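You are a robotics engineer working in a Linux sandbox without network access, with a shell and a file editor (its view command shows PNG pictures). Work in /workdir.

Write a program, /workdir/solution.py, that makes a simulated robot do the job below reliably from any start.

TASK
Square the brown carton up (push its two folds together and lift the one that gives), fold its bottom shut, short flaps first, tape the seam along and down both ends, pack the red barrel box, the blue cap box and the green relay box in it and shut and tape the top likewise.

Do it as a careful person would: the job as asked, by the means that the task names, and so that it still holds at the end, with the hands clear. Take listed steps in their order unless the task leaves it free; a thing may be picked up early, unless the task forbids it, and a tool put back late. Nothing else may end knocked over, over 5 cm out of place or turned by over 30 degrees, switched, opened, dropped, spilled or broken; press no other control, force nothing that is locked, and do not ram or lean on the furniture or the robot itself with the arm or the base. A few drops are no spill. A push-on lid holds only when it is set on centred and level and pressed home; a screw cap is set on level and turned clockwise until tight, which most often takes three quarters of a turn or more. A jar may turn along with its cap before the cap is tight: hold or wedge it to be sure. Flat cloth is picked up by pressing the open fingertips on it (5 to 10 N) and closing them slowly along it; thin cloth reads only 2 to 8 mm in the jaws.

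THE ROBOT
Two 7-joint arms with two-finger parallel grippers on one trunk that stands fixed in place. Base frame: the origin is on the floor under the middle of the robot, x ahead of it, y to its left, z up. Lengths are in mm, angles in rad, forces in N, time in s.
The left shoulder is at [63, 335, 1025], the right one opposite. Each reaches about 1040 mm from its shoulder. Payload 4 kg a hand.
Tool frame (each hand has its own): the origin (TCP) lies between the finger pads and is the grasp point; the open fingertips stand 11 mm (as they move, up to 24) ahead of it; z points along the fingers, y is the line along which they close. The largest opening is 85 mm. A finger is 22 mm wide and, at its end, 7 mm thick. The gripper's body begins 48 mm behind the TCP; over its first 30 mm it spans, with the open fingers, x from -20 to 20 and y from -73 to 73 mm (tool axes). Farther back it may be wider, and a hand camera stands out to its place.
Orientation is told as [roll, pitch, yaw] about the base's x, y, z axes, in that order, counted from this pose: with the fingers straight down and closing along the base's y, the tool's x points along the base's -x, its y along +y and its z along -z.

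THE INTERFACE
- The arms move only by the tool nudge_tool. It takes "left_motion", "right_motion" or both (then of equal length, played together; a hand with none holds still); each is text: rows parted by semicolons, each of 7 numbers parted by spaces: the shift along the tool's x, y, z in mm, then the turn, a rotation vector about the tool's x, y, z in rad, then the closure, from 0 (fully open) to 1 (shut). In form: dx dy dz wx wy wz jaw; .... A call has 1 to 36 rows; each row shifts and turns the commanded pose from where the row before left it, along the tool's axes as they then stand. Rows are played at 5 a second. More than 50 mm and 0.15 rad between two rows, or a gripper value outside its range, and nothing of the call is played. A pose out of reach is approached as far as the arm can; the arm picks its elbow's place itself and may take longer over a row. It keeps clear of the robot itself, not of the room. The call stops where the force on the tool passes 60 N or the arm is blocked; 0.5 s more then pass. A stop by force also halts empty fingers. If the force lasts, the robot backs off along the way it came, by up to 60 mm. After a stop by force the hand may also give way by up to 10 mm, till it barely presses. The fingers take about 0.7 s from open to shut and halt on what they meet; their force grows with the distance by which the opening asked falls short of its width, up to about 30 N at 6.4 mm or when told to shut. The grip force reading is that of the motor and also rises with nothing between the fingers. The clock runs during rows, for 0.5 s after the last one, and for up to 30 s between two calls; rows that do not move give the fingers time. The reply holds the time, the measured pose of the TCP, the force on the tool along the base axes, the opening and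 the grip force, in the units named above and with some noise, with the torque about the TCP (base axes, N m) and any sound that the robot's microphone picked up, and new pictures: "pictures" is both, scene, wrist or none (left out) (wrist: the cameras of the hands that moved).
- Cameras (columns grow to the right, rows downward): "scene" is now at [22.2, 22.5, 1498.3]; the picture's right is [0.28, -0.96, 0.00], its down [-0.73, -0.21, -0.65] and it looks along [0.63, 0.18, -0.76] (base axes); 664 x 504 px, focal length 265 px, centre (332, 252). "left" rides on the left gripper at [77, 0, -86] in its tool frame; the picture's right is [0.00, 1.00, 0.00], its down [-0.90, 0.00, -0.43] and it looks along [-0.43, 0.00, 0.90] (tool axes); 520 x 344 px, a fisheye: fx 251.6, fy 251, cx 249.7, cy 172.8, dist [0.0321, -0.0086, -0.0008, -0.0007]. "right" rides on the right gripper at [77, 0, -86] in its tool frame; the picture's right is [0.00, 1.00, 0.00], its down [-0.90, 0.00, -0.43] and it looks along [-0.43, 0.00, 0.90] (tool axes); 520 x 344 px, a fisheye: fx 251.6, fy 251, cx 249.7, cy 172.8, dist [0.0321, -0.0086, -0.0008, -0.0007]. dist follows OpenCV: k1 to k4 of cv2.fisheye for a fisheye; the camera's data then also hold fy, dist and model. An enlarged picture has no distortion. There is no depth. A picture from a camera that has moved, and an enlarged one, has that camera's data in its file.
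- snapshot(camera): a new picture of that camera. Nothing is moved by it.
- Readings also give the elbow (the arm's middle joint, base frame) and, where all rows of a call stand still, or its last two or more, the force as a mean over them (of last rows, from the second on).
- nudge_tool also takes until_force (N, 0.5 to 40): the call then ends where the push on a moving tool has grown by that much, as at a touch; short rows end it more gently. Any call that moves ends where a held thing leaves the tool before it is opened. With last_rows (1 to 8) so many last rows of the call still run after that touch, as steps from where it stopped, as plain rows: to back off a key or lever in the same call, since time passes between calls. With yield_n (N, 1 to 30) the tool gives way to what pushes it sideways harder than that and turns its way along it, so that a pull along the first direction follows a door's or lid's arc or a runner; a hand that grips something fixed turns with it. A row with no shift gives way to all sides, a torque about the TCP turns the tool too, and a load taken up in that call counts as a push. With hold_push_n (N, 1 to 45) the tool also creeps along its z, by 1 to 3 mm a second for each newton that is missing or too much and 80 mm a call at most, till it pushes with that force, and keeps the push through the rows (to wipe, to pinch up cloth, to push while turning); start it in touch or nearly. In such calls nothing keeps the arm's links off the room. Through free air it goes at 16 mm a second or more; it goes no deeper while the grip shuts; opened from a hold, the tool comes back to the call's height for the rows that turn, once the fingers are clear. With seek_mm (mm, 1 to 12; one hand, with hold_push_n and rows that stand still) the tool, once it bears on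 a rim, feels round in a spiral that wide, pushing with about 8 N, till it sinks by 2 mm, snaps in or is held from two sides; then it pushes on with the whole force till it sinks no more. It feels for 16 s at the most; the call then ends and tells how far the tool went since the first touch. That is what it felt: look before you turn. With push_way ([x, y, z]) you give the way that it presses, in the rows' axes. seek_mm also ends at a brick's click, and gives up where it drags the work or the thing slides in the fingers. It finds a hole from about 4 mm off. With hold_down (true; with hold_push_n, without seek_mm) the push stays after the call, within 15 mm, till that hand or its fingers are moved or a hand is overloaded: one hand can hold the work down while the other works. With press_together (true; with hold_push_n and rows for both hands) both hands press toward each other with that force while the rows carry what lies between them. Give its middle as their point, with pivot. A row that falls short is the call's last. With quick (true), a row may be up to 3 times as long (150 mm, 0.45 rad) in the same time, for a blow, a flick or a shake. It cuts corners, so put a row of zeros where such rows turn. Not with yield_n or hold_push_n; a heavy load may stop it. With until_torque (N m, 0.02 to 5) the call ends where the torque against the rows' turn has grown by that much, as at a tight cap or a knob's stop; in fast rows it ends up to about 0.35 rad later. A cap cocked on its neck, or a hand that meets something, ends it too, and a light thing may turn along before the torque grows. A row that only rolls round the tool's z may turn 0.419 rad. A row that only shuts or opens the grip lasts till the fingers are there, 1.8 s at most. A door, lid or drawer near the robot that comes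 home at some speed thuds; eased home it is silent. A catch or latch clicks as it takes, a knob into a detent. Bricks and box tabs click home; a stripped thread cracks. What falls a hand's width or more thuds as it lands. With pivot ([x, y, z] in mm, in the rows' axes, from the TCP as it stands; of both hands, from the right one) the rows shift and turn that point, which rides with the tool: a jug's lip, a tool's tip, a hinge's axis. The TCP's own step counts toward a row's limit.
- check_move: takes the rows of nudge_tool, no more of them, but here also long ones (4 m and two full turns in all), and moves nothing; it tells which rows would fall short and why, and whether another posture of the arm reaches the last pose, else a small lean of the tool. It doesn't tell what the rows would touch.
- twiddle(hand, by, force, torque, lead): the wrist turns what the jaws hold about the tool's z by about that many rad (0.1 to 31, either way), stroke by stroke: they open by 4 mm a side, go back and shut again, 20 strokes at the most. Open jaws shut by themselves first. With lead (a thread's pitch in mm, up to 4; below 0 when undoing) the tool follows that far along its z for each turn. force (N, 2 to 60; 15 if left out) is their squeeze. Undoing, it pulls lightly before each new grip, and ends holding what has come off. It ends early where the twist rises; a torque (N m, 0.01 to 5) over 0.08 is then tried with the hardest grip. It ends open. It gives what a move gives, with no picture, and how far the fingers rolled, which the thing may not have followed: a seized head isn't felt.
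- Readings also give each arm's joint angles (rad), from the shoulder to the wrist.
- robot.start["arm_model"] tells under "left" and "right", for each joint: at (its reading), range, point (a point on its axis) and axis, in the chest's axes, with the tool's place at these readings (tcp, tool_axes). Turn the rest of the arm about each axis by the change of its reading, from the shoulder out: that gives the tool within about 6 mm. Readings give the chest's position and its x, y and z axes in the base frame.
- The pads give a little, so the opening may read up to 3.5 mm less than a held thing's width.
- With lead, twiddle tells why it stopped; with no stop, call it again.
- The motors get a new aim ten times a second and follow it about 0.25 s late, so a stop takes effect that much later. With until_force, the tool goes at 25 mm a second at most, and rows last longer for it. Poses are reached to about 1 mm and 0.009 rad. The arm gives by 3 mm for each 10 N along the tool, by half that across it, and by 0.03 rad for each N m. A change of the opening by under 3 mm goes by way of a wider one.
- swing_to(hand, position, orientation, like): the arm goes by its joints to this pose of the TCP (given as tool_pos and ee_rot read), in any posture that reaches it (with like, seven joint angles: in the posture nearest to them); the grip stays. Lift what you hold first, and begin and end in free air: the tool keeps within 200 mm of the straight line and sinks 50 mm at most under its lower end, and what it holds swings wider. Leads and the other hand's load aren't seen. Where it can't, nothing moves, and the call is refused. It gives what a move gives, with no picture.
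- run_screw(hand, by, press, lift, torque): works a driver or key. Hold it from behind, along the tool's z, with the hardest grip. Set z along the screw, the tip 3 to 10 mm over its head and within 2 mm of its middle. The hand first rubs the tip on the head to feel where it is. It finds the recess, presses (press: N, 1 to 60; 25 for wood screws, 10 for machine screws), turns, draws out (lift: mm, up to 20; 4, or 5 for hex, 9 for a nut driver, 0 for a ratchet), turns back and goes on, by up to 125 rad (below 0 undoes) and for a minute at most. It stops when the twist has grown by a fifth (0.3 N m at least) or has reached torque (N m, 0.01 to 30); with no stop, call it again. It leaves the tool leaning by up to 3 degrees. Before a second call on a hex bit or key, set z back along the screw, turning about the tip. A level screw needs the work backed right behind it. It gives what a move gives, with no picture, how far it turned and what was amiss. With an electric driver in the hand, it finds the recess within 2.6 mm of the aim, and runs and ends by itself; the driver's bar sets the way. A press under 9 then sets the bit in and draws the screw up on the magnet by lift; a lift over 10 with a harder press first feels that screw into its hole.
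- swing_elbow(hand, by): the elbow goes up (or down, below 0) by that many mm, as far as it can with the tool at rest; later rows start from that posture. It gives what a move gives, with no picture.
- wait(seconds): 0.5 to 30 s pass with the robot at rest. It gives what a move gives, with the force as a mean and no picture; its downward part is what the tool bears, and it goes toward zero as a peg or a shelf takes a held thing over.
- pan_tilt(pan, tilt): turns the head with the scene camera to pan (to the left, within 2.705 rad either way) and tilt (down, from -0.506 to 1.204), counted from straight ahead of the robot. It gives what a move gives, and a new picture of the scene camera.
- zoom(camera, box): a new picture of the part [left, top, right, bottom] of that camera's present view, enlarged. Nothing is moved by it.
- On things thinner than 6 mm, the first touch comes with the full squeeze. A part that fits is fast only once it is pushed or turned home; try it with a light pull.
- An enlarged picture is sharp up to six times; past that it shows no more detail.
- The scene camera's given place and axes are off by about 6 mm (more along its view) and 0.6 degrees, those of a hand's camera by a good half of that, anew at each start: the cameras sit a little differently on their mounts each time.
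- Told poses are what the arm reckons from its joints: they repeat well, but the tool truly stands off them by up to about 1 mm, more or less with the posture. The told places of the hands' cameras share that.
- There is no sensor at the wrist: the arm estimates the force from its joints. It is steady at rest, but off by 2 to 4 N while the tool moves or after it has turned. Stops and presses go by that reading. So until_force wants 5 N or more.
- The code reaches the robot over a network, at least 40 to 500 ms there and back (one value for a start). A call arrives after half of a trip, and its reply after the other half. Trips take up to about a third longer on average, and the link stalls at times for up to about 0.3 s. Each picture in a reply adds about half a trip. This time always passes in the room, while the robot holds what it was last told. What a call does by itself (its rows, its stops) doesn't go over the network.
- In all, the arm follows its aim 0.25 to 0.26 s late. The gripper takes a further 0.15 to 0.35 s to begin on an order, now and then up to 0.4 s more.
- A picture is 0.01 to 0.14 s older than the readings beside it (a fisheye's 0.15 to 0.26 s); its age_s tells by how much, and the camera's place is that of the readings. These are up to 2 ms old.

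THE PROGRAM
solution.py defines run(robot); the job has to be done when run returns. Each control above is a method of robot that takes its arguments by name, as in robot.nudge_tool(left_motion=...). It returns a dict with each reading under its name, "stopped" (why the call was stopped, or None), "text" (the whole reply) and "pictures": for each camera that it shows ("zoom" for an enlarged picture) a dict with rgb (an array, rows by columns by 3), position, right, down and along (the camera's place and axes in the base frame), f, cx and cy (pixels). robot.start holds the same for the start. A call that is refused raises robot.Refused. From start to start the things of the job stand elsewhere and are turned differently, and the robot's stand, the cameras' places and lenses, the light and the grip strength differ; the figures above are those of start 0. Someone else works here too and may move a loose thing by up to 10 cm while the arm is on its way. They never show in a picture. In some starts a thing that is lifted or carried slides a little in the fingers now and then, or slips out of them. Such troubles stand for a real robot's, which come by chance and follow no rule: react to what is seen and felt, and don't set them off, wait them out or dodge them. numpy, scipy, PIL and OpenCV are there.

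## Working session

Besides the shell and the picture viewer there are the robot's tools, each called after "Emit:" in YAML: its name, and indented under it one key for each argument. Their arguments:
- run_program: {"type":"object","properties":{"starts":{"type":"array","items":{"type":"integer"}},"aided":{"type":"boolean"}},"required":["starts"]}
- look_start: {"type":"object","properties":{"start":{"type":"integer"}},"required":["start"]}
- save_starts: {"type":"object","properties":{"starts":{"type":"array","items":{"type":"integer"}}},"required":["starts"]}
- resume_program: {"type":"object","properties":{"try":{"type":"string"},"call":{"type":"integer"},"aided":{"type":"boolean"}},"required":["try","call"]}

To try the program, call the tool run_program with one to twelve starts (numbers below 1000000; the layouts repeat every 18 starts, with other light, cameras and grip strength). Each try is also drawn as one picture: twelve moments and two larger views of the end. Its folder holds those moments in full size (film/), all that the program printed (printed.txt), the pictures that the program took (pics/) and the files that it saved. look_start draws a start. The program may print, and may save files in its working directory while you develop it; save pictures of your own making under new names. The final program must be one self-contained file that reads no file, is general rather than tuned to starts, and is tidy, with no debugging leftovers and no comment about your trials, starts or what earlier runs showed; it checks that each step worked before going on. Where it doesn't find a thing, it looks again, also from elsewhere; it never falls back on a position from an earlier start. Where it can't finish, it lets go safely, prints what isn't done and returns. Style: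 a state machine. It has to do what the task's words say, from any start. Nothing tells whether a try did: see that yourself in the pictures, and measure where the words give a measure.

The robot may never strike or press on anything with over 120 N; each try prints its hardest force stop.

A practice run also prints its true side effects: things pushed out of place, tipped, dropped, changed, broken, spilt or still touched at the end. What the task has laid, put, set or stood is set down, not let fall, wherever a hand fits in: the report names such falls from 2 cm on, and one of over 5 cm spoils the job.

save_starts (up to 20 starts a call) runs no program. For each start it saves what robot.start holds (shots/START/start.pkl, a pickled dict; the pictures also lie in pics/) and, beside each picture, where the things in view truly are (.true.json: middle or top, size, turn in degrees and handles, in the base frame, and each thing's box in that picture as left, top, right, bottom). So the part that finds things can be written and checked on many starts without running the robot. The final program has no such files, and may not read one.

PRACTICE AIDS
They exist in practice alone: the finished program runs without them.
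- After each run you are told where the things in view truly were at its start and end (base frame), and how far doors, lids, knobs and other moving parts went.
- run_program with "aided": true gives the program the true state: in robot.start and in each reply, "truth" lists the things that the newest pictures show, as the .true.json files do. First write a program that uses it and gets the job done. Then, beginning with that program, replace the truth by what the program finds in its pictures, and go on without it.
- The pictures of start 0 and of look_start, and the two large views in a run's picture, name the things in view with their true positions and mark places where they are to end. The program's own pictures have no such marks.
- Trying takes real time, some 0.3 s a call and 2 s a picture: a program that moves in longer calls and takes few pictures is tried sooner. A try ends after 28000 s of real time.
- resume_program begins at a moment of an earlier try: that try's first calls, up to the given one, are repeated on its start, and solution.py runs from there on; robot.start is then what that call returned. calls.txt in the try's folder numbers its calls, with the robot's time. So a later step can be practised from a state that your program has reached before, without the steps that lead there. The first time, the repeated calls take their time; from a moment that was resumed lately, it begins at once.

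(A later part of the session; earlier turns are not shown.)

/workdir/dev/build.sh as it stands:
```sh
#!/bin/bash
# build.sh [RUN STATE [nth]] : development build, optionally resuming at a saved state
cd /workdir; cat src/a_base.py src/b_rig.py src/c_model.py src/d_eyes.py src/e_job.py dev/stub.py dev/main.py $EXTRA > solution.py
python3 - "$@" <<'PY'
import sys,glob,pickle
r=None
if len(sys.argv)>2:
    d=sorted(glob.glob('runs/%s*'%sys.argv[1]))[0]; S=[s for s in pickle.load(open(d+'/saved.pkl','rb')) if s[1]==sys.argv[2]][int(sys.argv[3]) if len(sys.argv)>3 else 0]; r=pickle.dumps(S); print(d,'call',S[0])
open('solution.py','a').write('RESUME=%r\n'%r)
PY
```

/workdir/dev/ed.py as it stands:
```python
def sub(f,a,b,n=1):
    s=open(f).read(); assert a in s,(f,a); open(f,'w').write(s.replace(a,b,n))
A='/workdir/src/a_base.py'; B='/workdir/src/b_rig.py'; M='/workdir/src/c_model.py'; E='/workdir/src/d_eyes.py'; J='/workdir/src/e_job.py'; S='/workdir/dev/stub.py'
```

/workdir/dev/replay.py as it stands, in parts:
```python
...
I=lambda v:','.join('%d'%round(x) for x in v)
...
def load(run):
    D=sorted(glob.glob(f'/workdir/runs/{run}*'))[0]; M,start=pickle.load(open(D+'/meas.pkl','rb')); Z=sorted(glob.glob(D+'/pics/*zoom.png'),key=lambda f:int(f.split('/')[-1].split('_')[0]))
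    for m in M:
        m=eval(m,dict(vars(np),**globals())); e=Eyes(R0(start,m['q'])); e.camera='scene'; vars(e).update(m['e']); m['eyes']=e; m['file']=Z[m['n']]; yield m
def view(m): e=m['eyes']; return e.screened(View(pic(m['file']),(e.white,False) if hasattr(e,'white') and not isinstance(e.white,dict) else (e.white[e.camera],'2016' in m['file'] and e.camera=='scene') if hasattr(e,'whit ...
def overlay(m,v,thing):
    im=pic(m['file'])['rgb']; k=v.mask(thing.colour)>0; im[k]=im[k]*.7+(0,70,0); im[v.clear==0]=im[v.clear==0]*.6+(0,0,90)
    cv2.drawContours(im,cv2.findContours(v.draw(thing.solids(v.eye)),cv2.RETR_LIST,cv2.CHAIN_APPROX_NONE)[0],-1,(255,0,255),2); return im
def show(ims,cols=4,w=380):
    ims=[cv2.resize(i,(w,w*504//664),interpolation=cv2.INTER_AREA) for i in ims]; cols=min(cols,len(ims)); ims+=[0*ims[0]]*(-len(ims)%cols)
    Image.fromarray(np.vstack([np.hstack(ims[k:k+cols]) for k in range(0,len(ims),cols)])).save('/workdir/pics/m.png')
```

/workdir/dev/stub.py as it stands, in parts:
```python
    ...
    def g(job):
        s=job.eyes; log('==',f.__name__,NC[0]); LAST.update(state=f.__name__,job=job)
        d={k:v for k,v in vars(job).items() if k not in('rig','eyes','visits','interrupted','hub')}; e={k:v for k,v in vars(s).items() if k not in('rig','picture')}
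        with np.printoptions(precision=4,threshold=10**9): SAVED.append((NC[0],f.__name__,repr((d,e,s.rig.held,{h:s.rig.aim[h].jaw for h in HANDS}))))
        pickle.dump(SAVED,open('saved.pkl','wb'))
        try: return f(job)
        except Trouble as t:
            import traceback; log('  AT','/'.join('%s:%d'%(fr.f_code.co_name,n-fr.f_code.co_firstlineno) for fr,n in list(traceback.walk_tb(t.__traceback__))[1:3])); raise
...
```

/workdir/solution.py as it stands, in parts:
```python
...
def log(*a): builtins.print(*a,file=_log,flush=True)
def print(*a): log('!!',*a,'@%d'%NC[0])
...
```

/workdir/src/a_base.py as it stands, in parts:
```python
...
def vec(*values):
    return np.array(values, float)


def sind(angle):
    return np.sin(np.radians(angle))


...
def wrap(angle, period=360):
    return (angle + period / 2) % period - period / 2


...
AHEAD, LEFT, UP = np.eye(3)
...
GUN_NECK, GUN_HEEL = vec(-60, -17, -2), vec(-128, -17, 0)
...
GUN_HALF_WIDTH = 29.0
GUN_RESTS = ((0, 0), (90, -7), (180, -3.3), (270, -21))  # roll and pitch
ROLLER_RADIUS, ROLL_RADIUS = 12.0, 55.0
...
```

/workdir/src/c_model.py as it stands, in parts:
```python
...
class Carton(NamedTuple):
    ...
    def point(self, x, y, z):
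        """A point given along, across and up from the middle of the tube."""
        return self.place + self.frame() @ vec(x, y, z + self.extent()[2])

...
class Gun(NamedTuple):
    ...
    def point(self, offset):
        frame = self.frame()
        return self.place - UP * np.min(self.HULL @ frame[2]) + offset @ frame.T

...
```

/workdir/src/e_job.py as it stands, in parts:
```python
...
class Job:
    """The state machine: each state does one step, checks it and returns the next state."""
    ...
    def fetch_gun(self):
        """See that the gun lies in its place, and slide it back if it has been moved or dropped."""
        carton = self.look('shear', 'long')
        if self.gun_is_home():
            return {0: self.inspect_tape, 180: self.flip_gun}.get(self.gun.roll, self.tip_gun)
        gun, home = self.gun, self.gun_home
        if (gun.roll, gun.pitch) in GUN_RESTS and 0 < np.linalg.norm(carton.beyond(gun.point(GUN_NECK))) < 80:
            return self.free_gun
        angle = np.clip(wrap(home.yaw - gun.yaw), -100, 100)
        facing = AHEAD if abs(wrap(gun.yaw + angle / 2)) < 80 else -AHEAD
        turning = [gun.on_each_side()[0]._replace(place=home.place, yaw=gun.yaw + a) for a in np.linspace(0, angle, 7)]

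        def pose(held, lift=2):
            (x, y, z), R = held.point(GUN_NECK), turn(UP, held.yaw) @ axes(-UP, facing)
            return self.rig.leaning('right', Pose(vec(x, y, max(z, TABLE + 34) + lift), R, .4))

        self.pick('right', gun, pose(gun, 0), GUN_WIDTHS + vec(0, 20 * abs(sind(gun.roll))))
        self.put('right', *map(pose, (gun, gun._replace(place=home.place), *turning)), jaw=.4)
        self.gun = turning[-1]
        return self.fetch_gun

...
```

Emit:
run_program:
  starts: [10,28,46,0,2,3,7,8]
  aided: true

```text
start 10: the program ran to its end; ended at 1941 s after 881 calls; force stops 0; side effects: none; picture: runs/096_start10/film.png
truly, at the start (base frame, mm): brown carton middle [626.0, -5.0, 742.0], turned -75.0 degrees; red barrel box middle [527.0, 199.0, 755.0], turned -140.0 degrees; brown carton inside top [586.0, -16.0, 818.0], turned -75.0 degrees; blue cap box middle [683.0, 193.0, 758.0], turned 76.0 degrees; green relay box middle [681.0, 364.0, 756.0], turned 117.0 degrees; brown carton back bottom flap middle [583.0, -172.0, 751.0], turned to 0.0 degrees (shut 90.0, open 0.0); brown carton back wall middle [666.0, -149.0, 751.0], turned to 178.0 degrees (shut 90.0, open 0.0); brown carton front bottom flap middle [543.0, -28.0, 742.0], turned to 0.0 degrees (shut 90.0, open 0.0); brown carton left bottom flap middle [537.0, 7.0, 748.0], turned to 0.0 degrees (shut 90.0, open 0.0); brown carton left wall middle [617.0, 29.0, 748.0], turned to 2.0 degrees (shut 90.0, open 0.0); brown carton back top flap middle [749.0, -126.0, 751.0], turned to 0.0 degrees (shut 90.0, open 0.0); red tape gun middle [659.0, -381.0, 769.0], turned 10.0 degrees; brown carton front top flap middle [709.0, 18.0, 742.0], turned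 to 0.0 degrees (shut 90.0, open 0.0); brown carton left top flap middle [696.0, 51.0, 748.0], turned to 0.0 degrees (shut 90.0, open 0.0)
truly, at the end (base frame, mm): brown carton middle [587.0, -10.0, 790.0], turned -9.0 degrees; red barrel box middle [498.0, -71.0, 762.0], turned 82.0 degrees; brown carton inside top [575.0, -86.0, 748.0], turned -9.0 degrees; blue cap box middle [654.0, -96.0, 765.0], turned -100.0 degrees; green relay box middle [576.0, -84.0, 760.0], turned -99.0 degrees; brown carton back top flap middle [569.0, -124.0, 838.0], turned to 90.2 degrees (shut 90.0, open 0.0); brown carton back wall middle [562.0, -162.0, 790.0], turned to 90.2 degrees (shut 90.0, open 0.0); brown carton left top flap middle [502.0, -74.0, 834.0], turned to 90.0 degrees (shut 90.0, open 0.0); red tape gun middle [662.0, -380.0, 769.0], turned 10.0 degrees; brown carton left wall middle [465.0, -68.0, 790.0], turned to 89.8 degrees (shut 90.0, open 0.0); brown carton right top flap middle [648.0, -98.0, 834.0], turned to 90.0 degrees (shut 90.0, open 0.0); brown carton front top flap middle [581.0, -48.0, 838.0], turned to 90.3 degrees (shut 90.0, open 0.0); brown carton back bottom flap middle [569.0, -124.0, 742.0], turned to 90.0 degrees (shut 90.0, open 0.0); brown carton left bottom flap middle [502.0, -74.0, 745.0], turned to 89.7 degrees (shut 90.0, open 0.0)
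truly, parts that move: brown carton back bottom flap turns from 90 (shut) to 0 (open) degrees: 0 at the start, -0.2 to 90.5 on the way, 90 at the end; brown carton back wall turns from 90 (shut) to 0 (open) degrees: 178 at the start, 45 to 178 on the way, 90.2 at the end; brown carton front bottom flap turns from 90 (shut) to 0 (open) degrees: 0 at the start, 0 to 90.5 on the way, 90 at the end; brown carton left bottom flap turns from 90 (shut) to 0 (open) degrees: 0 at the start, 0 to 154.3 on the way, 89.7 at the end; brown carton left wall turns from 90 (shut) to 0 (open) degrees: 2 at the start, 2 to 135 on the way, 89.8 at the end; brown carton back top flap turns from 90 (shut) to 0 (open) degrees: 0 at the start, -1.4 to 90.3 on the way, 90.2 at the end; brown carton front top flap turns from 90 (shut) to 0 (open) degrees: 0 at the start, -1.5 to 90.3 on the way, 90.3 at the end; brown carton left top flap turns from 90 (shut) to 0 (open) degrees: 0 at the start, 0 to 125.7 on the way, 90 at the end

start 28: the program ran to its end; ended at 1297 s after 635 calls; force stops 0; side effects: w gun on the floor; picture: runs/096_start28/film.png
truly, at the start (base frame, mm): brown carton middle [626.0, -5.0, 742.0], turned -75.0 degrees; red barrel box middle [527.0, 199.0, 755.0], turned -140.0 degrees; brown carton inside top [586.0, -16.0, 818.0], turned -75.0 degrees; blue cap box middle [683.0, 193.0, 758.0], turned 76.0 degrees; green relay box middle [681.0, 364.0, 756.0], turned 117.0 degrees; brown carton back bottom flap middle [583.0, -172.0, 751.0], turned to 0.0 degrees (shut 90.0, open 0.0); brown carton front bottom flap middle [543.0, -28.0, 742.0], turned to 0.0 degrees (shut 90.0, open 0.0); brown carton back wall middle [666.0,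 -149.0, 751.0], turned to 178.0 degrees (shut 90.0, open 0.0); brown carton left bottom flap middle [537.0, 7.0, 748.0], turned to 0.0 degrees (shut 90.0, open 0.0); brown carton left wall middle [617.0, 29.0, 748.0], turned to 2.0 degrees (shut 90.0, open 0.0); brown carton back top flap middle [749.0, -126.0, 751.0], turned to 0.0 degrees (shut 90.0, open 0.0); brown carton front top flap middle [709.0, 18.0, 742.0], turned to 0.0 degrees (shut 90.0, open 0.0); red tape gun middle [659.0, -381.0, 769.0], turned 10.0 degrees; brown carton left top flap middle [696.0, 51.0, 748.0], turned to 0.0 degrees (shut 90.0, open 0.0)
truly, at the end (base frame, mm): brown carton middle [598.0, 39.0, 864.0], turned 172.0 degrees; red barrel box middle [527.0, 199.0, 755.0], turned -140.0 degrees; brown carton inside top [588.0, -37.0, 906.0], turned 172.0 degrees; blue cap box middle [683.0, 193.0, 758.0], turned 76.0 degrees; green relay box middle [681.0, 364.0, 756.0], turned 117.0 degrees; brown carton back wall middle [578.0, -113.0, 864.0], turned to 90.1 degrees (shut 90.0, open 0.0); brown carton back bottom flap middle [583.0, -75.0, 912.0], turned to 90.2 degrees (shut 90.0, open 0.0); brown carton right bottom flap middle [515.0, -27.0, 906.0], turned to 92.7 degrees (shut 90.0, open 0.0); brown carton right wall middle [477.0, -22.0, 864.0], turned to 89.9 degrees (shut 90.0, open 0.0); brown carton back top flap middle [578.0, -113.0, 778.0], turned to -0.4 degrees (shut 90.0, open 0.0); brown carton left bottom flap middle [661.0, -47.0, 908.0], turned to 90.8 degrees (shut 90.0, open 0.0); brown carton front bottom flap middle [593.0, 1.0, 912.0], turned to 90.4 degrees (shut 90.0, open 0.0)
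truly, parts that move: brown carton back bottom flap turns from 90 (shut) to 0 (open) degrees: 0 at the start, 0 to 90.3 on the way, 90.2 at the end; brown carton front bottom flap turns from 90 (shut) to 0 (open) degrees: 0 at the start, -0.1 to 90.4 on the way, 90.4 at the end; brown carton back wall turns from 90 (shut) to 0 (open) degrees: 178 at the start, 45 to 178 on the way, 90.1 at the end; brown carton left bottom flap turns from 90 (shut) to 0 (open) degrees: 0 at the start, 0 to 142.7 on the way, 90.8 at the end; brown carton left wall turns from 90 (shut) to 0 (open) degrees: 2 at the start, 2 to 135 on the way, 89.9 at the end; brown carton back top flap turns from 90 (shut) to 0 (open) degrees: 0 at the start, -0.4 to 2.7 on the way, -0.4 at the end; brown carton front top flap turns from 90 (shut) to 0 (open) degrees: 0 at the start, -1 to 1.5 on the way, 1.5 at the end; brown carton left top flap turns from 90 (shut) to 0 (open) degrees: 0 at the start, 0 to 0.6 on the way, 0.6 at the end

start 46: the program ran to its end; ended at 875 s after 438 calls; force stops 0; side effects: w gun on the floor; picture: runs/096_start46/film.png
truly, at the start (base frame, mm): brown carton middle [626.0, -5.0, 742.0], turned -75.0 degrees; red barrel box middle [527.0, 199.0, 755.0], turned -140.0 degrees; brown carton inside top [586.0, -16.0, 818.0], turned -75.0 degrees; blue cap box middle [683.0, 193.0, 758.0], turned 76.0 degrees; green relay box middle [681.0, 364.0, 756.0], turned 117.0 degrees; brown carton left bottom flap middle [537.0, 7.0, 748.0], turned to 0.0 degrees (shut 90.0, open 0.0); brown carton front bottom flap middle [543.0, -28.0, 742.0], turned to 0.0 degrees (shut 90.0, open 0.0); brown carton back bottom flap middle [583.0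, -172.0, 751.0], turned to 0.0 degrees (shut 90.0, open 0.0); brown carton left wall middle [617.0, 29.0, 748.0], turned to 2.0 degrees (shut 90.0, open 0.0); brown carton left top flap middle [696.0, 51.0, 748.0], turned to 0.0 degrees (shut 90.0, open 0.0); brown carton back wall middle [666.0, -149.0, 751.0], turned to 178.0 degrees (shut 90.0, open 0.0); brown carton front top flap middle [709.0, 18.0, 742.0], turned to 0.0 degrees (shut 90.0, open 0.0); brown carton back top flap middle [749.0, -126.0, 751.0], turned to 0.0 degrees (shut 90.0, open 0.0)
truly, at the end (base frame, mm): brown carton middle [592.0, 24.0, 864.0], turned 165.0 degrees; red barrel box middle [527.0, 199.0, 755.0], turned -140.0 degrees; brown carton inside top [572.0, -50.0, 906.0], turned 165.0 degrees; blue cap box middle [683.0, 193.0, 758.0], turned 76.0 degrees; green relay box middle [681.0, 364.0, 756.0], turned 117.0 degrees; brown carton back bottom flap middle [559.0, -94.0, 935.0], turned to 53.2 degrees (shut 90.0, open 0.0); brown carton back wall middle [551.0, -124.0, 864.0], turned to 90.2 degrees (shut 90.0, open 0.0); brown carton right bottom flap middle [500.0, -31.0, 910.0], turned to 87.3 degrees (shut 90.0, open 0.0); brown carton left bottom flap middle [643.0, -69.0, 905.0], turned to 94.3 degrees (shut 90.0, open 0.0); brown carton right wall middle [463.0, -21.0, 864.0], turned to 89.8 degrees (shut 90.0, open 0.0); brown carton back top flap middle [551.0, -123.0, 778.0], turned to 0.7 degrees (shut 90.0, open 0.0); brown carton front bottom flap middle [584.0, -5.0, 935.0], turned to 53.2 degrees (shut 90.0, open 0.0); brown carton left wall middle [679.0, -79.0, 864.0], turned to 89.8 degrees (shut 90.0, open 0.0)
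truly, parts that move: brown carton left bottom flap turns from 90 (shut) to 0 (open) degrees: 0 at the start, 0 to 156.3 on the way, 94.3 at the end; brown carton front bottom flap turns from 90 (shut) to 0 (open) degrees: 0 at the start, 0 to 90.3 on the way, 53.2 at the end; brown carton back bottom flap turns from 90 (shut) to 0 (open) degrees: 0 at the start, 0 to 90.3 on the way, 53.2 at the end; brown carton left wall turns from 90 (shut) to 0 (open) degrees: 2 at the start, 2 to 135 on the way, 89.8 at the end; brown carton left top flap turns from 90 (shut) to 0 (open) degrees: 0 at the start, 0 to 0 on the way, 0 at the end; brown carton back wall turns from 90 (shut) to 0 (open) degrees: 178 at the start, 45 to 178 on the way, 90.2 at the end; brown carton front top flap turns from 90 (shut) to 0 (open) degrees: 0 at the start, 0 to 1.4 on the way, 1 at the end; brown carton back top flap turns from 90 (shut) to 0 (open) degrees: 0 at the start, 0 to 2.3 on the way, 0.7 at the end

start 0: the program ran to its end; ended at 543 s after 259 calls; force stops 0; side effects: none; picture: runs/096_start0/film.png
truly, at the start (base frame, mm): brown carton middle [595.0, 85.0, 742.0], turned -90.0 degrees; red barrel box middle [557.0, 268.0, 755.0], turned 126.0 degrees; brown carton inside top [553.0, 85.0, 818.0], turned -90.0 degrees; blue cap box middle [609.0, 408.0, 758.0], turned -42.0 degrees; green relay box middle [746.0, 320.0, 756.0], turned -67.0 degrees; brown carton back bottom flap middle [509.0, -65.0, 751.0], turned to 0.0 degrees (shut 90.0, open 0.0); brown carton front bottom flap middle [509.0, 85.0, 742.0], turned to 0.0 degrees (shut 90.0, open 0.0); brown carton left bottom flap middle [513.0, 120.0, 748.0], turned to 0.0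 degrees (shut 90.0, open 0.0); brown carton left wall middle [595.0, 120.0, 748.0], turned to 2.0 degrees (shut 90.0, open 0.0); brown carton back wall middle [595.0, -65.0, 751.0], turned to 178.0 degrees (shut 90.0, open 0.0); brown carton left top flap middle [677.0, 120.0, 748.0], turned to 0.0 degrees (shut 90.0, open 0.0); brown carton front top flap middle [681.0, 85.0, 742.0], turned to 0.0 degrees (shut 90.0, open 0.0); brown carton back top flap middle [681.0, -65.0, 751.0], turned to 0.0 degrees (shut 90.0, open 0.0)
truly, at the end (base frame, mm): brown carton middle [527.0, 51.0, 864.0], turned -179.0 degrees; red barrel box middle [557.0, 268.0, 755.0], turned 126.0 degrees; brown carton inside top [529.0, -26.0, 906.0], turned -179.0 degrees; blue cap box middle [609.0, 408.0, 758.0], turned -42.0 degrees; green relay box middle [746.0, 320.0, 756.0], turned -67.0 degrees; brown carton back bottom flap middle [524.0, -72.0, 935.0], turned to 53.3 degrees (shut 90.0, open 0.0); brown carton back wall middle [525.0, -103.0, 864.0], turned to 91.9 degrees (shut 90.0, open 0.0); brown carton right bottom flap middle [453.0, -28.0, 909.0], turned to 89.3 degrees (shut 90.0, open 0.0); brown carton front bottom flap middle [528.0, 20.0, 935.0], turned to 53.3 degrees (shut 90.0, open 0.0); brown carton right wall middle [414.0, -28.0, 864.0], turned to 88.1 degrees (shut 90.0, open 0.0); brown carton back top flap middle [525.0, -102.0, 778.0], turned to 1.4 degrees (shut 90.0, open 0.0); red tape gun middle [670.0, -158.0, 789.0], turned -159.0 degrees; brown carton left bottom flap middle [600.0, -24.0, 907.0], turned to 91.4 degrees (shut 90.0, open 0.0); wide-bore barrel middle [600.0, -560.0, 752.0], turned -90.0 degrees; brown carton front top flap middle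 [527.0, 50.0, 778.0], turned to 0.9 degrees (shut 90.0, open 0.0); brown carton right top flap middle [414.0, -28.0, 782.0], turned to 0.0 degrees (shut 90.0, open 0.0)
truly, parts that move: brown carton back bottom flap turns from 90 (shut) to 0 (open) degrees: 0 at the start, 0 to 90.3 on the way, 53.3 at the end; brown carton front bottom flap turns from 90 (shut) to 0 (open) degrees: 0 at the start, -0.5 to 90.3 on the way, 53.3 at the end; brown carton left bottom flap turns from 90 (shut) to 0 (open) degrees: 0 at the start, -0.1 to 151.6 on the way, 91.4 at the end; brown carton left wall turns from 90 (shut) to 0 (open) degrees: 2 at the start, 2 to 135 on the way, 88.1 at the end; brown carton back wall turns from 90 (shut) to 0 (open) degrees: 178 at the start, 45 to 178 on the way, 91.9 at the end; brown carton left top flap turns from 90 (shut) to 0 (open) degrees: 0 at the start, 0 to 0 on the way, 0 at the end; brown carton front top flap turns from 90 (shut) to 0 (open) degrees: 0 at the start, 0 to 1.1 on the way, 0.9 at the end; brown carton back top flap turns from 90 (shut) to 0 (open) degrees: 0 at the start, 0 to 1.4 on the way, 1.4 at the end

start 2: the program ran to its end; ended at 2191 s after 957 calls; force stops 0; side effects: w gun was dropped, not set down; picture: runs/096_start2/film.png
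truly, at the start (base frame, mm): brown carton middle [609.0, 67.0, 742.0], turned -90.0 degrees; red barrel box middle [492.0, 369.0, 755.0], turned 170.0 degrees; brown carton inside top [566.0, 67.0, 818.0], turned -90.0 degrees; blue cap box middle [788.0, 323.0, 758.0], turned -32.0 degrees; green relay box middle [647.0, 330.0, 756.0], turned 145.0 degrees; brown carton back bottom flap middle [521.0, -83.0, 751.0], turned to 0.0 degrees (shut 90.0, open 0.0); brown carton back wall middle [607.0, -83.0, 751.0], turned to 178.0 degrees (shut 90.0, open 0.0); brown carton back top flap middle [694.0, -84.0, 751.0], turned to 0.0 degrees (shut 90.0, open 0.0); brown carton front bottom flap middle [522.0, 67.0, 742.0], turned to 0.0 degrees (shut 90.0, open 0.0); brown carton left bottom flap middle [526.0, 102.0, 748.0], turned to 0.0 degrees (shut 90.0, open 0.0); brown carton left wall middle [609.0, 102.0, 748.0], turned to 2.0 degrees (shut 90.0, open 0.0); brown carton front top flap middle [695.0, 66.0, 742.0], turned to 0.0 degrees (shut 90.0, open 0.0); brown carton left top flap middle [691.0, 101.0, 748.0], turned to 0.0 degrees (shut 90.0, open 0.0); red tape gun middle [609.0, -331.0, 769.0], turned 10.0 degrees; leaflet middle [919.0, 10.0, 873.0], turned -90.0 degrees
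truly, at the end (base frame, mm): brown carton middle [519.0, 34.0, 790.0], turned -2.0 degrees; red barrel box middle [442.0, -40.0, 762.0], turned 90.0 degrees; brown carton inside top [516.0, -43.0, 748.0], turned -2.0 degrees; blue cap box middle [600.0, -46.0, 765.0], turned -93.0 degrees; green relay box middle [520.0, -44.0, 760.0], turned 89.0 degrees; brown carton back top flap middle [521.0, -89.0, 861.0], turned to 53.1 degrees (shut 90.0, open 0.0); red tape gun middle [618.0, -182.0, 827.0], turned 176.0 degrees; brown carton back wall middle [520.0, -120.0, 790.0], turned to 92.6 degrees (shut 90.0, open 0.0); brown carton left top flap middle [446.0, -39.0, 835.0], turned to 88.8 degrees (shut 90.0, open 0.0); brown carton front top flap middle [518.0, 3.0, 861.0], turned to 53.1 degrees (shut 90.0, open 0.0); brown carton right top flap middle [593.0, -47.0, 835.0], turned to 88.8 degrees (shut 90.0, open 0.0); brown carton left wall middle [408.0, -39.0, 790.0], turned to 87.4 degrees (shut 90.0, open 0.0); wide-bore barrel middle [600.0, -560.0, 752.0], turned -90.0 degrees; brown carton back bottom flap middle [522.0, -82.0, 742.0], turned to 90.0 degrees (shut 90.0, open 0.0)
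truly, parts that move: brown carton back bottom flap turns from 90 (shut) to 0 (open) degrees: 0 at the start, 0 to 90.4 on the way, 90 at the end; brown carton back wall turns from 90 (shut) to 0 (open) degrees: 178 at the start, 45 to 178 on the way, 92.6 at the end; brown carton back top flap turns from 90 (shut) to 0 (open) degrees: 0 at the start, -1.3 to 90.3 on the way, 53.1 at the end; brown carton front bottom flap turns from 90 (shut) to 0 (open) degrees: 0 at the start, -0.2 to 90.3 on the way, 90 at the end; brown carton left bottom flap turns from 90 (shut) to 0 (open) degrees: 0 at the start, -0.4 to 142.5 on the way, 89.7 at the end; brown carton left wall turns from 90 (shut) to 0 (open) degrees: 2 at the start, 2 to 135 on the way, 87.4 at the end; brown carton front top flap turns from 90 (shut) to 0 (open) degrees: 0 at the start, -2.2 to 90.3 on the way, 53.1 at the end; brown carton left top flap turns from 90 (shut) to 0 (open) degrees: 0 at the start, 0 to 126.1 on the way, 88.8 at the end

start 3: the program ran to its end; ended at 2088 s after 892 calls; force stops 0; side effects: w gun was dropped, not set down; picture: runs/096_start3/film.png
truly, at the start (base frame, mm): brown carton middle [538.0, 5.0, 742.0], turned -93.0 degrees; red barrel box middle [413.0, 304.0, 755.0], turned -98.0 degrees; brown carton inside top [496.0, 7.0, 818.0], turned -93.0 degrees; blue cap box middle [616.0, 315.0, 758.0], turned 71.0 degrees; green relay box middle [580.0, 183.0, 756.0], turned -177.0 degrees; brown carton back wall middle [530.0, -145.0, 751.0], turned to 178.0 degrees (shut 90.0, open 0.0); brown carton back top flap middle [617.0, -149.0, 751.0], turned to 0.0 degrees (shut 90.0, open 0.0); brown carton back bottom flap middle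 [444.0, -141.0, 751.0], turned to 0.0 degrees (shut 90.0, open 0.0); brown carton left wall middle [540.0, 40.0, 748.0], turned to 2.0 degrees (shut 90.0, open 0.0); brown carton front top flap middle [624.0, 1.0, 742.0], turned to 0.0 degrees (shut 90.0, open 0.0); brown carton front bottom flap middle [452.0, 9.0, 742.0], turned to 0.0 degrees (shut 90.0, open 0.0); brown carton left top flap middle [622.0, 36.0, 748.0], turned to 0.0 degrees (shut 90.0, open 0.0); brown carton left bottom flap middle [457.0, 44.0, 748.0], turned to 0.0 degrees (shut 90.0, open 0.0); leaflet middle [857.0, -103.0, 873.0], turned -84.0 degrees; red tape gun middle [559.0, -431.0, 769.0], turned 10.0 degrees
truly, at the end (base frame, mm): brown carton middle [464.0, -11.0, 790.0], turned 7.0 degrees; red barrel box middle [393.0, -96.0, 762.0], turned 99.0 degrees; brown carton inside top [473.0, -87.0, 748.0], turned 7.0 degrees; blue cap box middle [550.0, -77.0, 765.0], turned -83.0 degrees; green relay box middle [472.0, -88.0, 760.0], turned 98.0 degrees; brown carton back top flap middle [474.0, -126.0, 838.0], turned to 90.2 degrees (shut 90.0, open 0.0); brown carton back wall middle [478.0, -164.0, 790.0], turned to 88.3 degrees (shut 90.0, open 0.0); brown carton left top flap middle [398.0, -98.0, 834.0], turned to 90.0 degrees (shut 90.0, open 0.0); red tape gun middle [560.0, -429.0, 769.0], turned 10.0 degrees; brown carton right top flap middle [544.0, -77.0, 834.0], turned to 90.0 degrees (shut 90.0, open 0.0); brown carton front top flap middle [468.0, -49.0, 838.0], turned to 90.3 degrees (shut 90.0, open 0.0); brown carton left wall middle [360.0, -102.0, 790.0], turned to 91.7 degrees (shut 90.0, open 0.0); brown carton back bottom flap middle [474.0, -126.0, 742.0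], turned to 90.0 degrees (shut 90.0, open 0.0); brown carton left bottom flap middle [398.0, -98.0, 745.0], turned to 89.7 degrees (shut 90.0, open 0.0); brown carton right wall middle [582.0, -73.0, 790.0], turned to 91.7 degrees (shut 90.0, open 0.0)
truly, parts that move: brown carton back wall turns from 90 (shut) to 0 (open) degrees: 178 at the start, 45 to 178 on the way, 88.3 at the end; brown carton back top flap turns from 90 (shut) to 0 (open) degrees: 0 at the start, -1.2 to 90.3 on the way, 90.2 at the end; brown carton back bottom flap turns from 90 (shut) to 0 (open) degrees: 0 at the start, 0 to 90.3 on the way, 90 at the end; brown carton left wall turns from 90 (shut) to 0 (open) degrees: 2 at the start, 2 to 135 on the way, 91.7 at the end; brown carton front top flap turns from 90 (shut) to 0 (open) degrees: 0 at the start, -2.4 to 90.3 on the way, 90.3 at the end; brown carton front bottom flap turns from 90 (shut) to 0 (open) degrees: 0 at the start, -0.1 to 90.4 on the way, 90 at the end; brown carton left top flap turns from 90 (shut) to 0 (open) degrees: 0 at the start, 0 to 127.2 on the way, 90 at the end; brown carton left bottom flap turns from 90 (shut) to 0 (open) degrees: 0 at the start, 0 to 148.7 on the way, 89.7 at the end

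start 7: the program ran to its end; ended at 610 s after 248 calls; force stops 0; side effects: none; picture: runs/096_start7/film.png
truly, at the start (base frame, mm): brown carton middle [490.0, -68.0, 742.0], turned -98.0 degrees; red barrel box middle [333.0, 208.0, 755.0], turned 59.0 degrees; brown carton inside top [448.0, -62.0, 818.0], turned -98.0 degrees; blue cap box middle [597.0, 111.0, 758.0], turned -18.0 degrees; green relay box middle [452.0, 251.0, 756.0], turned -124.0 degrees; brown carton back wall middle [469.0, -216.0, 751.0], turned to 178.0 degrees (shut 90.0, open 0.0); brown carton back top flap middle [555.0, -228.0, 751.0], turned to 0.0 degrees (shut 90.0, open 0.0); brown carton front top flap middle [575.0, -79.0, 742.0], turned to 0.0 degrees (shut 90.0, open 0.0); brown carton back bottom flap middle [384.0, -204.0, 751.0], turned to 0.0 degrees (shut 90.0, open 0.0); brown carton left wall middle [494.0, -33.0, 748.0], turned to 2.0 degrees (shut 90.0, open 0.0); brown carton left top flap middle [576.0, -44.0, 748.0], turned to 0.0 degrees (shut 90.0, open 0.0); brown carton front bottom flap middle [404.0, -56.0, 742.0], turned to 0.0 degrees (shut 90.0, open 0.0); brown carton left bottom flap middle [413.0, -22.0, 748.0], turned to 0.0 degrees (shut 90.0, open 0.0); leaflet middle [791.0, -39.0, 873.0], turned -85.0 degrees; red tape gun middle [459.0, -431.0, 769.0], turned 10.0 degrees
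truly, at the end (base frame, mm): brown carton middle [355.0, -1.0, 864.0], turned -154.0 degrees; red barrel box middle [333.0, 208.0, 755.0], turned 59.0 degrees; brown carton inside top [388.0, -70.0, 906.0], turned -154.0 degrees; blue cap box middle [617.0, 215.0, 758.0], turned 61.0 degrees; green relay box middle [452.0, 251.0, 756.0], turned -124.0 degrees; brown carton back bottom flap middle [410.0, -111.0, 935.0], turned to 53.2 degrees (shut 90.0, open 0.0); brown carton back wall middle [423.0, -139.0, 864.0], turned to 89.5 degrees (shut 90.0, open 0.0); brown carton right bottom flap middle [322.0, -102.0, 905.0], turned to 94.5 degrees (shut 90.0, open 0.0); brown carton right wall middle [288.0, -119.0, 864.0], turned to 90.5 degrees (shut 90.0, open 0.0); brown carton left bottom flap middle [456.0, -38.0, 910.0], turned to 87.7 degrees (shut 90.0, open 0.0); brown carton front bottom flap middle [368.0, -29.0, 935.0], turned to 53.1 degrees (shut 90.0, open 0.0); brown carton back top flap middle [423.0, -138.0, 778.0], turned to 1.1 degrees (shut 90.0, open 0.0); brown carton left wall middle [490.0, -22.0, 864.0], turned to 90.5 degrees (shut 90.0, open 0.0); brown carton right top flap middle [288.0, -118.0, 782.0], turned to 0.0 degrees (shut 90.0, open 0.0); red tape gun middle [685.0, 213.0, 789.0], turned -105.0 degrees
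truly, parts that move: brown carton back wall turns from 90 (shut) to 0 (open) degrees: 178 at the start, 45 to 178 on the way, 89.5 at the end; brown carton back top flap turns from 90 (shut) to 0 (open) degrees: 0 at the start, -0.6 to 1.4 on the way, 1.1 at the end; brown carton front top flap turns from 90 (shut) to 0 (open) degrees: 0 at the start, 0 to 1.3 on the way, 1.2 at the end; brown carton back bottom flap turns from 90 (shut) to 0 (open) degrees: 0 at the start, 0 to 90.3 on the way, 53.2 at the end; brown carton left wall turns from 90 (shut) to 0 (open) degrees: 2 at the start, 2 to 135 on the way, 90.5 at the end; brown carton left top flap turns from 90 (shut) to 0 (open) degrees: 0 at the start, -1 to 0.1 on the way, -1 at the end; brown carton front bottom flap turns from 90 (shut) to 0 (open) degrees: 0 at the start, -0.1 to 90.3 on the way, 53.1 at the end; brown carton left bottom flap turns from 90 (shut) to 0 (open) degrees: 0 at the start, -0.4 to 142.5 on the way, 87.7 at the end

start 8: the program ran to its end; ended at 1741 s after 757 calls; force stops 0; side effects: none; picture: runs/096_start8/film.png
truly, at the start (base frame, mm): red barrel box middle [365.0, 296.0, 755.0], turned 135.0 degrees; brown carton inside top [488.0, 69.0, 818.0], turned -117.0 degrees; blue cap box middle [455.0, 422.0, 758.0], turned -97.0 degrees; green relay box middle [561.0, 238.0, 756.0], turned 43.0 degrees; brown carton back bottom flap middle [380.0, -44.0, 751.0], turned to 0.0 degrees (shut 90.0, open 0.0); brown carton back wall middle [457.0, -84.0, 751.0], turned to 178.0 degrees (shut 90.0, open 0.0); brown carton front bottom flap middle [449.0, 89.0, 742.0], turned to 0.0 degrees (shut 90.0, open 0.0); brown carton left bottom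 flap middle [468.0, 118.0, 748.0], turned to 0.0 degrees (shut 90.0, open 0.0); brown carton left wall middle [542.0, 81.0, 748.0], turned to 2.0 degrees (shut 90.0, open 0.0); brown carton back top flap middle [534.0, -123.0, 751.0], turned to 0.0 degrees (shut 90.0, open 0.0); brown carton front top flap middle [602.0, 10.0, 742.0], turned to 0.0 degrees (shut 90.0, open 0.0); brown carton left top flap middle [615.0, 43.0, 748.0], turned to 0.0 degrees (shut 90.0, open 0.0)
truly, at the end (base frame, mm): brown carton middle [405.0, 27.0, 790.0], turned 14.0 degrees; red barrel box middle [348.0, -61.0, 762.0], turned 104.0 degrees; brown carton inside top [424.0, -47.0, 748.0], turned 14.0 degrees; blue cap box middle [501.0, -25.0, 765.0], turned 104.0 degrees; green relay box middle [425.0, -45.0, 760.0], turned -77.0 degrees; red tape gun middle [511.0, -328.0, 769.0], turned 10.0 degrees; brown carton back top flap middle [435.0, -84.0, 838.0], turned to 90.2 degrees (shut 90.0, open 0.0); brown carton back wall middle [444.0, -121.0, 790.0], turned to 90.7 degrees (shut 90.0, open 0.0); brown carton left top flap middle [353.0, -64.0, 834.0], turned to 90.0 degrees (shut 90.0, open 0.0); wide-bore barrel middle [500.0, -560.0, 752.0], turned -90.0 degrees; brown carton right top flap middle [496.0, -29.0, 834.0], turned to 90.2 degrees (shut 90.0, open 0.0); brown carton left wall middle [316.0, -74.0, 790.0], turned to 89.3 degrees (shut 90.0, open 0.0); brown carton front top flap middle [414.0, -10.0, 838.0], turned to 90.4 degrees (shut 90.0, open 0.0); brown carton back bottom flap middle [435.0, -84.0, 742.0], turned to 90.1 degrees (shut 90.0, open 0.0); wide-bore barrel middle [430.0, -630.0, 752.0], turned -10.0 degrees
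truly, parts that move: brown carton back bottom flap turns from 90 (shut) to 0 (open) degrees: 0 at the start, -0.4 to 90.8 on the way, 90.1 at the end; brown carton back wall turns from 90 (shut) to 0 (open) degrees: 178 at the start, 45.5 to 178 on the way, 90.7 at the end; brown carton front bottom flap turns from 90 (shut) to 0 (open) degrees: 0 at the start, 0 to 90.9 on the way, 90.1 at the end; brown carton left bottom flap turns from 90 (shut) to 0 (open) degrees: 0 at the start, -0.3 to 161.9 on the way, 89.8 at the end; brown carton left wall turns from 90 (shut) to 0 (open) degrees: 2 at the start, 2 to 134.5 on the way, 89.3 at the end; brown carton back top flap turns from 90 (shut) to 0 (open) degrees: 0 at the start, -1.5 to 90.3 on the way, 90.2 at the end; brown carton front top flap turns from 90 (shut) to 0 (open) degrees: 0 at the start, -2.8 to 90.4 on the way, 90.4 at the end; brown carton left top flap turns from 90 (shut) to 0 (open) degrees: 0 at the start, 0 to 125.3 on the way, 90 at the end
```

```bash
cd /workdir; cp bak/solution094.py solution.py; cat > dev/drops.py <<'EOF'
import sys,glob
for d in sorted(glob.glob('/workdir/runs/%s*'%sys.argv[1])):
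    print(d.split('/')[-1],end=''); on=False; n=0; last=''
    for l in open(d+'/log.txt'):
        w=l.split()
        if w[0]=='DROP': on=True; n=0; print('\n ',' '.join(w[1:]),end=': ')
        elif on and w[:2]==['==','inspect_tape']: on=False; print('OK',end='')
        elif on and n<13:
            s={'G':'G'+w[-1],'==':w[1][:4] if w[1] in('free_gun','tip_gun','flip_gun') else '','!!':'' if 'slipped' in l and n==0 else '['+' '.join(w[2:])[:34]+']'}.get(w[0],'') if len(w)>1 else ''
            if s and s!=last: print(s,end=' '); n+=1; last=s
    print()
EOF
python3 dev/drops.py 096
```

```text
096_start0
  tape 1 2/14 627,-192,1150: [stopped (left hand): the held thin] G562,-180,198,277,54 [the tape gun is not well between t] G564,-180,200,277,54 [the tape gun is not well between t] G560,-176,201,277,55 [the tape gun is not well between t] [done: tape the bottom, pack the re] 
096_start10
  tape 0 1/13 577,-277,997: [stopped (left hand): the held thin] G593,-285,166,270,-21 G656,-379,66,270,-21 G656,-380,10,270,-21 tip_ G664,-483,-10,0,0 OK
  tape 1 10/14 726,-156,1142: [stopped (right hand): the held thi] G667,-393,182,180,-3 G656,-382,81,180,-3 G656,-380,9,180,-3 flip G527,-397,25,0,0 OK
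  lay_gun_down 1 7/15 465,-230,1082: G659,-119,181,0,0 free [stopped in row 6 (right hand): the] G653,-131,178,0,0 free G654,-168,157,0,0 G657,-379,57,0,0 OK
  tape 3 5/7 834,-133,951: 
  tape 0 1/3 835,-135,951: [the tape gun has slid in the finge] 
  lay_gun_down 1 4/15 728,-263,1029: G694,-266,180,270,-21 G654,-379,80,270,-21 G658,-380,9,270,-21 tip_ G664,-493,-18,0,0 OK
096_start2
  tape 0 10/13 603,-232,1114: [stopped (left hand): the held thin] G642,-145,-173,-1,-17 [stopped in row 2 (right hand): the] G672,-140,-145,0,0 free [stopped in row 6 (right hand): the] G665,-156,-152,0,0 free [stopped in row 6 (right hand): the] G668,-158,-153,0,0 G611,-331,-53,0,0 OK
  tape 2 4/5 744,-32,1098: G767,114,-113,0,0 G619,-333,-13,0,0 OK
  lay_gun_down 1 11/15 499,-226,1069: G608,-243,-142,180,-3 G608,-328,-43,180,-3 G610,-331,10,180,-3 flip G527,-349,26,0,0 OK
  tape 1 4/14 632,-172,1073: G605,-177,179,274,55 [the tape gun is not well between t] G605,-180,179,276,54 [the tape gun is not well between t] G605,-181,178,275,54 [the tape gun is not well between t] G608,-184,176,273,49 [stopped in row 2 (right hand): the] [done: tape the top, put the tape g] 
096_start28
  tape 2 1/5 770,-109,1128: G828,-303,133,180,-3 G665,-382,33,180,-3 G660,-384,10,180,-3 flip G518,-408,26,0,0 OK
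  tape 0 3/12 587,-275,1026: [stopped (left hand): the held thin] G512,-250,-176,270,-21 G657,-385,-275,270,-21 G662,-383,-350,270,-21 tip_ G672,-486,-372,0,0 OK
  lay_gun_down 1 4/15 424,-225,1094: [the tape gun is not to be seen @47] [the tape gun is not to be seen @51] [the tape gun is not to be seen @55] [the tape gun is not to be seen @63] [done: tape the bottom, pack the re] 
096_start3
  tape 0 6/12 577,-260,1069: [stopped (left hand): the held thin] G615,-386,188,180,-3 G559,-432,88,180,-3 G557,-430,10,180,-3 flip G522,-449,25,0,0 OK
  tape 0 10/12 580,-250,1124: [stopped (left hand): the held thin] G657,-309,207,180,-3 G558,-425,307,180,-3 G560,-429,370,180,-3 flip G519,-450,386,0,0 OK
  lay_gun_down 1 5/16 386,-264,1090: G658,-188,536,0,0 G559,-426,436,0,0 OK
  tape 1 13/14 657,-79,1064: G743,-61,534,-21,24 G557,-435,435,0,0 OK
  tape 1 6/14 613,-173,1071: [the tape gun has slid in the finge] 
  lay_gun_down 2 3/4 540,-262,966: G606,-415,12,0,0 OK
096_start46
  tape 0 11/12 628,-275,1138: G696,-354,187,180,-3 G655,-385,86,180,-3 G655,-382,10,180,-3 flip G527,-400,25,0,0 OK
  tape 0 3/12 587,-275,1026: [stopped (left hand): the held thin] [the tape gun is not to be seen @36] [the tape gun is not to be seen @40] [the tape gun is not to be seen @43] [done: tape the bottom, pack the re] 
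096_start7
  tape 1 14/14 549,-8,1138: G684,212,-107,270,-21 [stopped in row 1 (right hand): the] G684,212,-107,270,-21 [stopped in row 1 (right hand): the] G683,212,-107,270,-21 [stopped in row 1 (right hand): the] G683,212,-106,270,-21 [stopped in row 2 (right hand): the] [done: tape the bottom, pack the re] 
096_start8
  tape 0 11/13 552,-209,1126: [stopped (left hand): the held thin] G647,-251,-143,180,-3 G501,-325,-43,180,-3 G507,-329,9,180,-3 flip G526,-345,25,0,0 OK
  take_gun 0 30/36 518,-243,958: [the tape gun has slid in the finge] 
  lay_gun_down 2 13/26 456,-257,858: G515,-264,-8,0,0 OK
  tape 2 2/5 624,0,1044: 
  tape 0 4/4 653,5,1034: [the tape gun has slid in the finge] 
  lay_gun_down 1 2/12 633,-168,1068: G757,-137,191,270,-21 G506,-339,290,270,-21 G505,-329,369,270,-21 tip_ G511,-432,327,0,0 OK
```

```bash
cd /workdir && python3 - <<'EOF'
exec(open('dev/replay.py').read())
ims=[]
for run,sl in (('096_start0',slice(0,3)),('096_start2/',slice(-5,-2))):
    Ms=[m for m in load(run) if m['state']=='fetch_gun' and isinstance(m['r'],Gun)]
    for m in Ms[sl]:
        r=m['r']; print(run,m['who'],m['free'],I([*r.place[:2],*r[1:]]),'m%.2f'%m['m'],'true',m['t'] and I([*m['t'].place[:2],m['t'].yaw]))
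        v=view(m); ims.append(overlay(m,v,r))
show(ims,3,400)
EOF
grep "fetch_gun.*pick:[67]" runs/096_start2/trace.txt | tail -6 | sed -E 's/L p[^|]*\|//; s/q[-0-9,]*//' | cut -c1-90;  grep "fetch_gun.*pick:7" runs/096_start0/trace.txt | tail -2 | sed -E 's/L p[^|]*\|//; s/q[-0-9,]*//' | cut -c1-90
```

```text
096_start0 measure ('roll', 'pitch') 553,-174,186,117,24 m0.32 true 574,-179,193
096_start0 measure ('roll', 'pitch') 555,-174,185,118,25 m0.29 true 574,-179,193
096_start0 measure ('roll', 'pitch') 562,-180,198,277,54 m0.11 true 574,-179,193
915 nudge_t fetch_gun:16/pick:7 t2105 l p430,350,1090  F0,0,-1 w43| r p625,-174,895 q1,85,
927 nudge_t fetch_gun:16/pick:6 t2130 l p430,350,1090  F-1,0,0 w43| r p626,-176,894 q0,85,
928 nudge_t fetch_gun:16/pick:7 t2132 l p430,350,1090  F-1,1,0 w43| r p626,-176,894 q0,85,
940 nudge_t fetch_gun:16/pick:6 t2157 l p430,350,1090  F0,0,0 w43| r p627,-177,893 q0,86,-
941 nudge_t fetch_gun:16/pick:7 t2159 l p430,350,1090  F0,0,1 w43| r p627,-178,893 q0,86,-
953 nudge_t fetch_gun:16/pick:6 t2184 l p430,350,1090  F-1,1,1 w43| r p637,-182,893 q-4,89
231 nudge_t fetch_gun:16/pick:7 t501 l p430,350,1090  F-1,-1,2 w43| r p582,-168,895 q-4,79
254 nudge_t fetch_gun:16/pick:7 t535 l p430,350,1090  F0,0,1 w43| r p578,-164,896 q-4,78,-Traceback (most recent call last):
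  File "<stdin>", line 4, in <module>
  File "<string>", line 10, in load
NotADirectoryError: [Errno 20] Not a directory: '/workdir/runs/096_start2/calls.txt/meas.pkl'
```

View /workdir/pics/m.png

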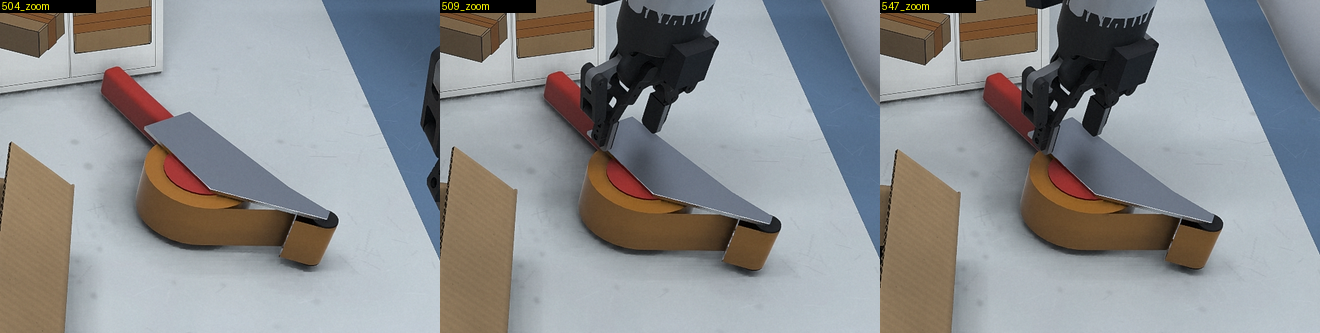

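```bash
cd /workdir && python3 - <<'EOF'
exec(open('dev/replay.py').read())
ims=[]
for run,sl in (('096_start0',slice(2,5)),('096_start2',slice(-5,-2))):
    Ms=[m for m in load(run) if m['state']=='fetch_gun' and isinstance(m['r'],Gun)]
    for m in Ms[sl]:
        r=m['r']; print(run,m['who'],I([*r.place[:2],*r[1:]]),'m%.2f'%m['m'],'true',m['t'] and I([*m['t'].place[:2],m['t'].yaw]))
        v=view(m); ims.append(overlay(m,v,r))
show(ims,3,400)
EOF
for s in 0 2; do grep "fetch_gun.*pick:7" runs/096_start$s/trace.txt | tail -3 | cut -d'|' -f2 | sed -E 's/q[-0-9,]*//'; done
```

```text
096_start0 measure 562,-180,198,277,54 m0.11 true 574,-179,193
096_start0 confirm 560,-179,199,277,54 m0.12 true 574,-179,193
096_start0 measure 523,-158,222,280,72 m0.23 true 574,-177,195
096_start2 confirm 605,-180,179,276,54 m0.10 true 621,-179,175
096_start2 measure 605,-181,178,275,54 m0.09 true 621,-180,175
096_start2 confirm 605,-181,178,275,54 m0.10 true 621,-180,175
 r p581,-169,895  F2,-2,2 w47
 r p582,-168,895  F0,0,2 w48
 r p578,-164,896  F1,-1,-3 w4
 r p625,-174,895  F0,0,1 w47
 r p626,-176,894  F0,1,1 w47
 r p627,-178,893  F0,0,1 w47
```

View /workdir/pics/m.png

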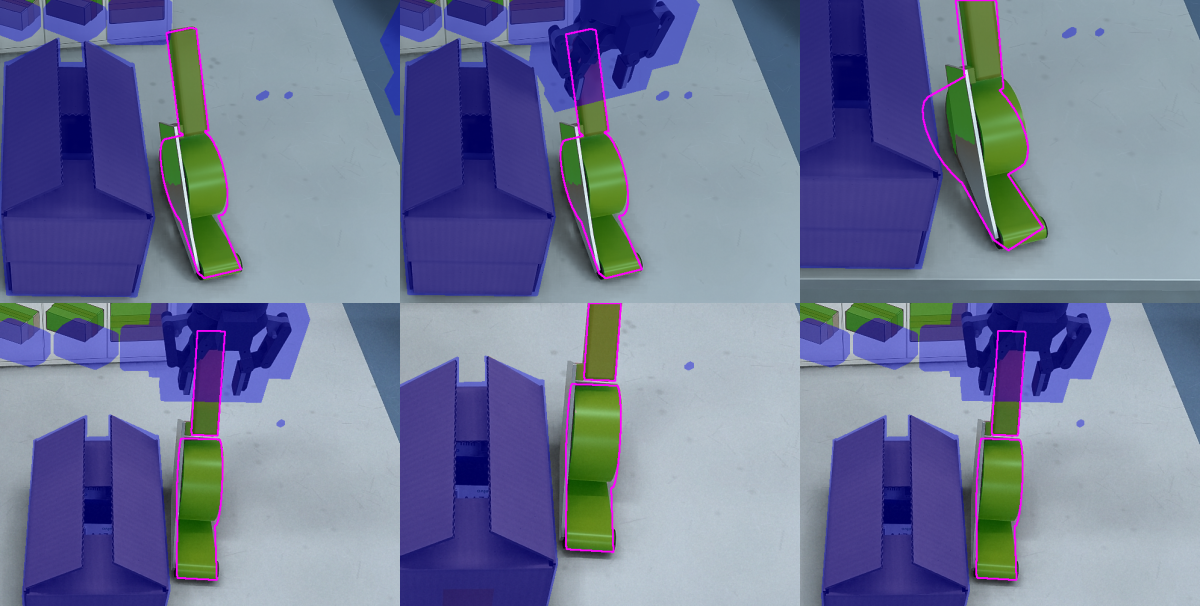

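```bash
cd /workdir && python3 - <<'EOF'
exec(open('dev/ed.py').read())
sub(A,"(270, -21))  # roll and pitch","(270, -21), (270, 50))  # roll and pitch")
sub(J,'''        facing = AHEAD if abs(wrap(gun.yaw + angle / 2)) < 80 else -AHEAD
''','''        facing = AHEAD if abs(wrap(gun.yaw + angle / 2)) < 80 else -AHEAD
        grip = GUN_NECK - 30 * sind(max(gun.pitch, 0)) * AHEAD
''')
sub(J,"(x, y, z), R = held.point(GUN_NECK), turn","(x, y, z), R = held.point(grip), turn")
sub(J,"GUN_WIDTHS + vec(0, 20 * abs(sind(gun.roll)))","GUN_WIDTHS + vec(0, 24 * abs(sind(gun.roll)))")
EOF
cat > dev/x_home.py <<'EOF'

Job.inspect_tape=lambda job:log('== inspect_tape 0')
_gh=Job.gun_is_home
def gh(job):
    r=_gh(job); g=job.gun; log('  G',I([*g.place[:2],*g[1:]])); return r
Job.gun_is_home=gh
EOF
EXTRA=dev/x_home.py dev/build.sh 096_start0 fetch_gun 0
```

```text
runs/096_start0 call 181
```

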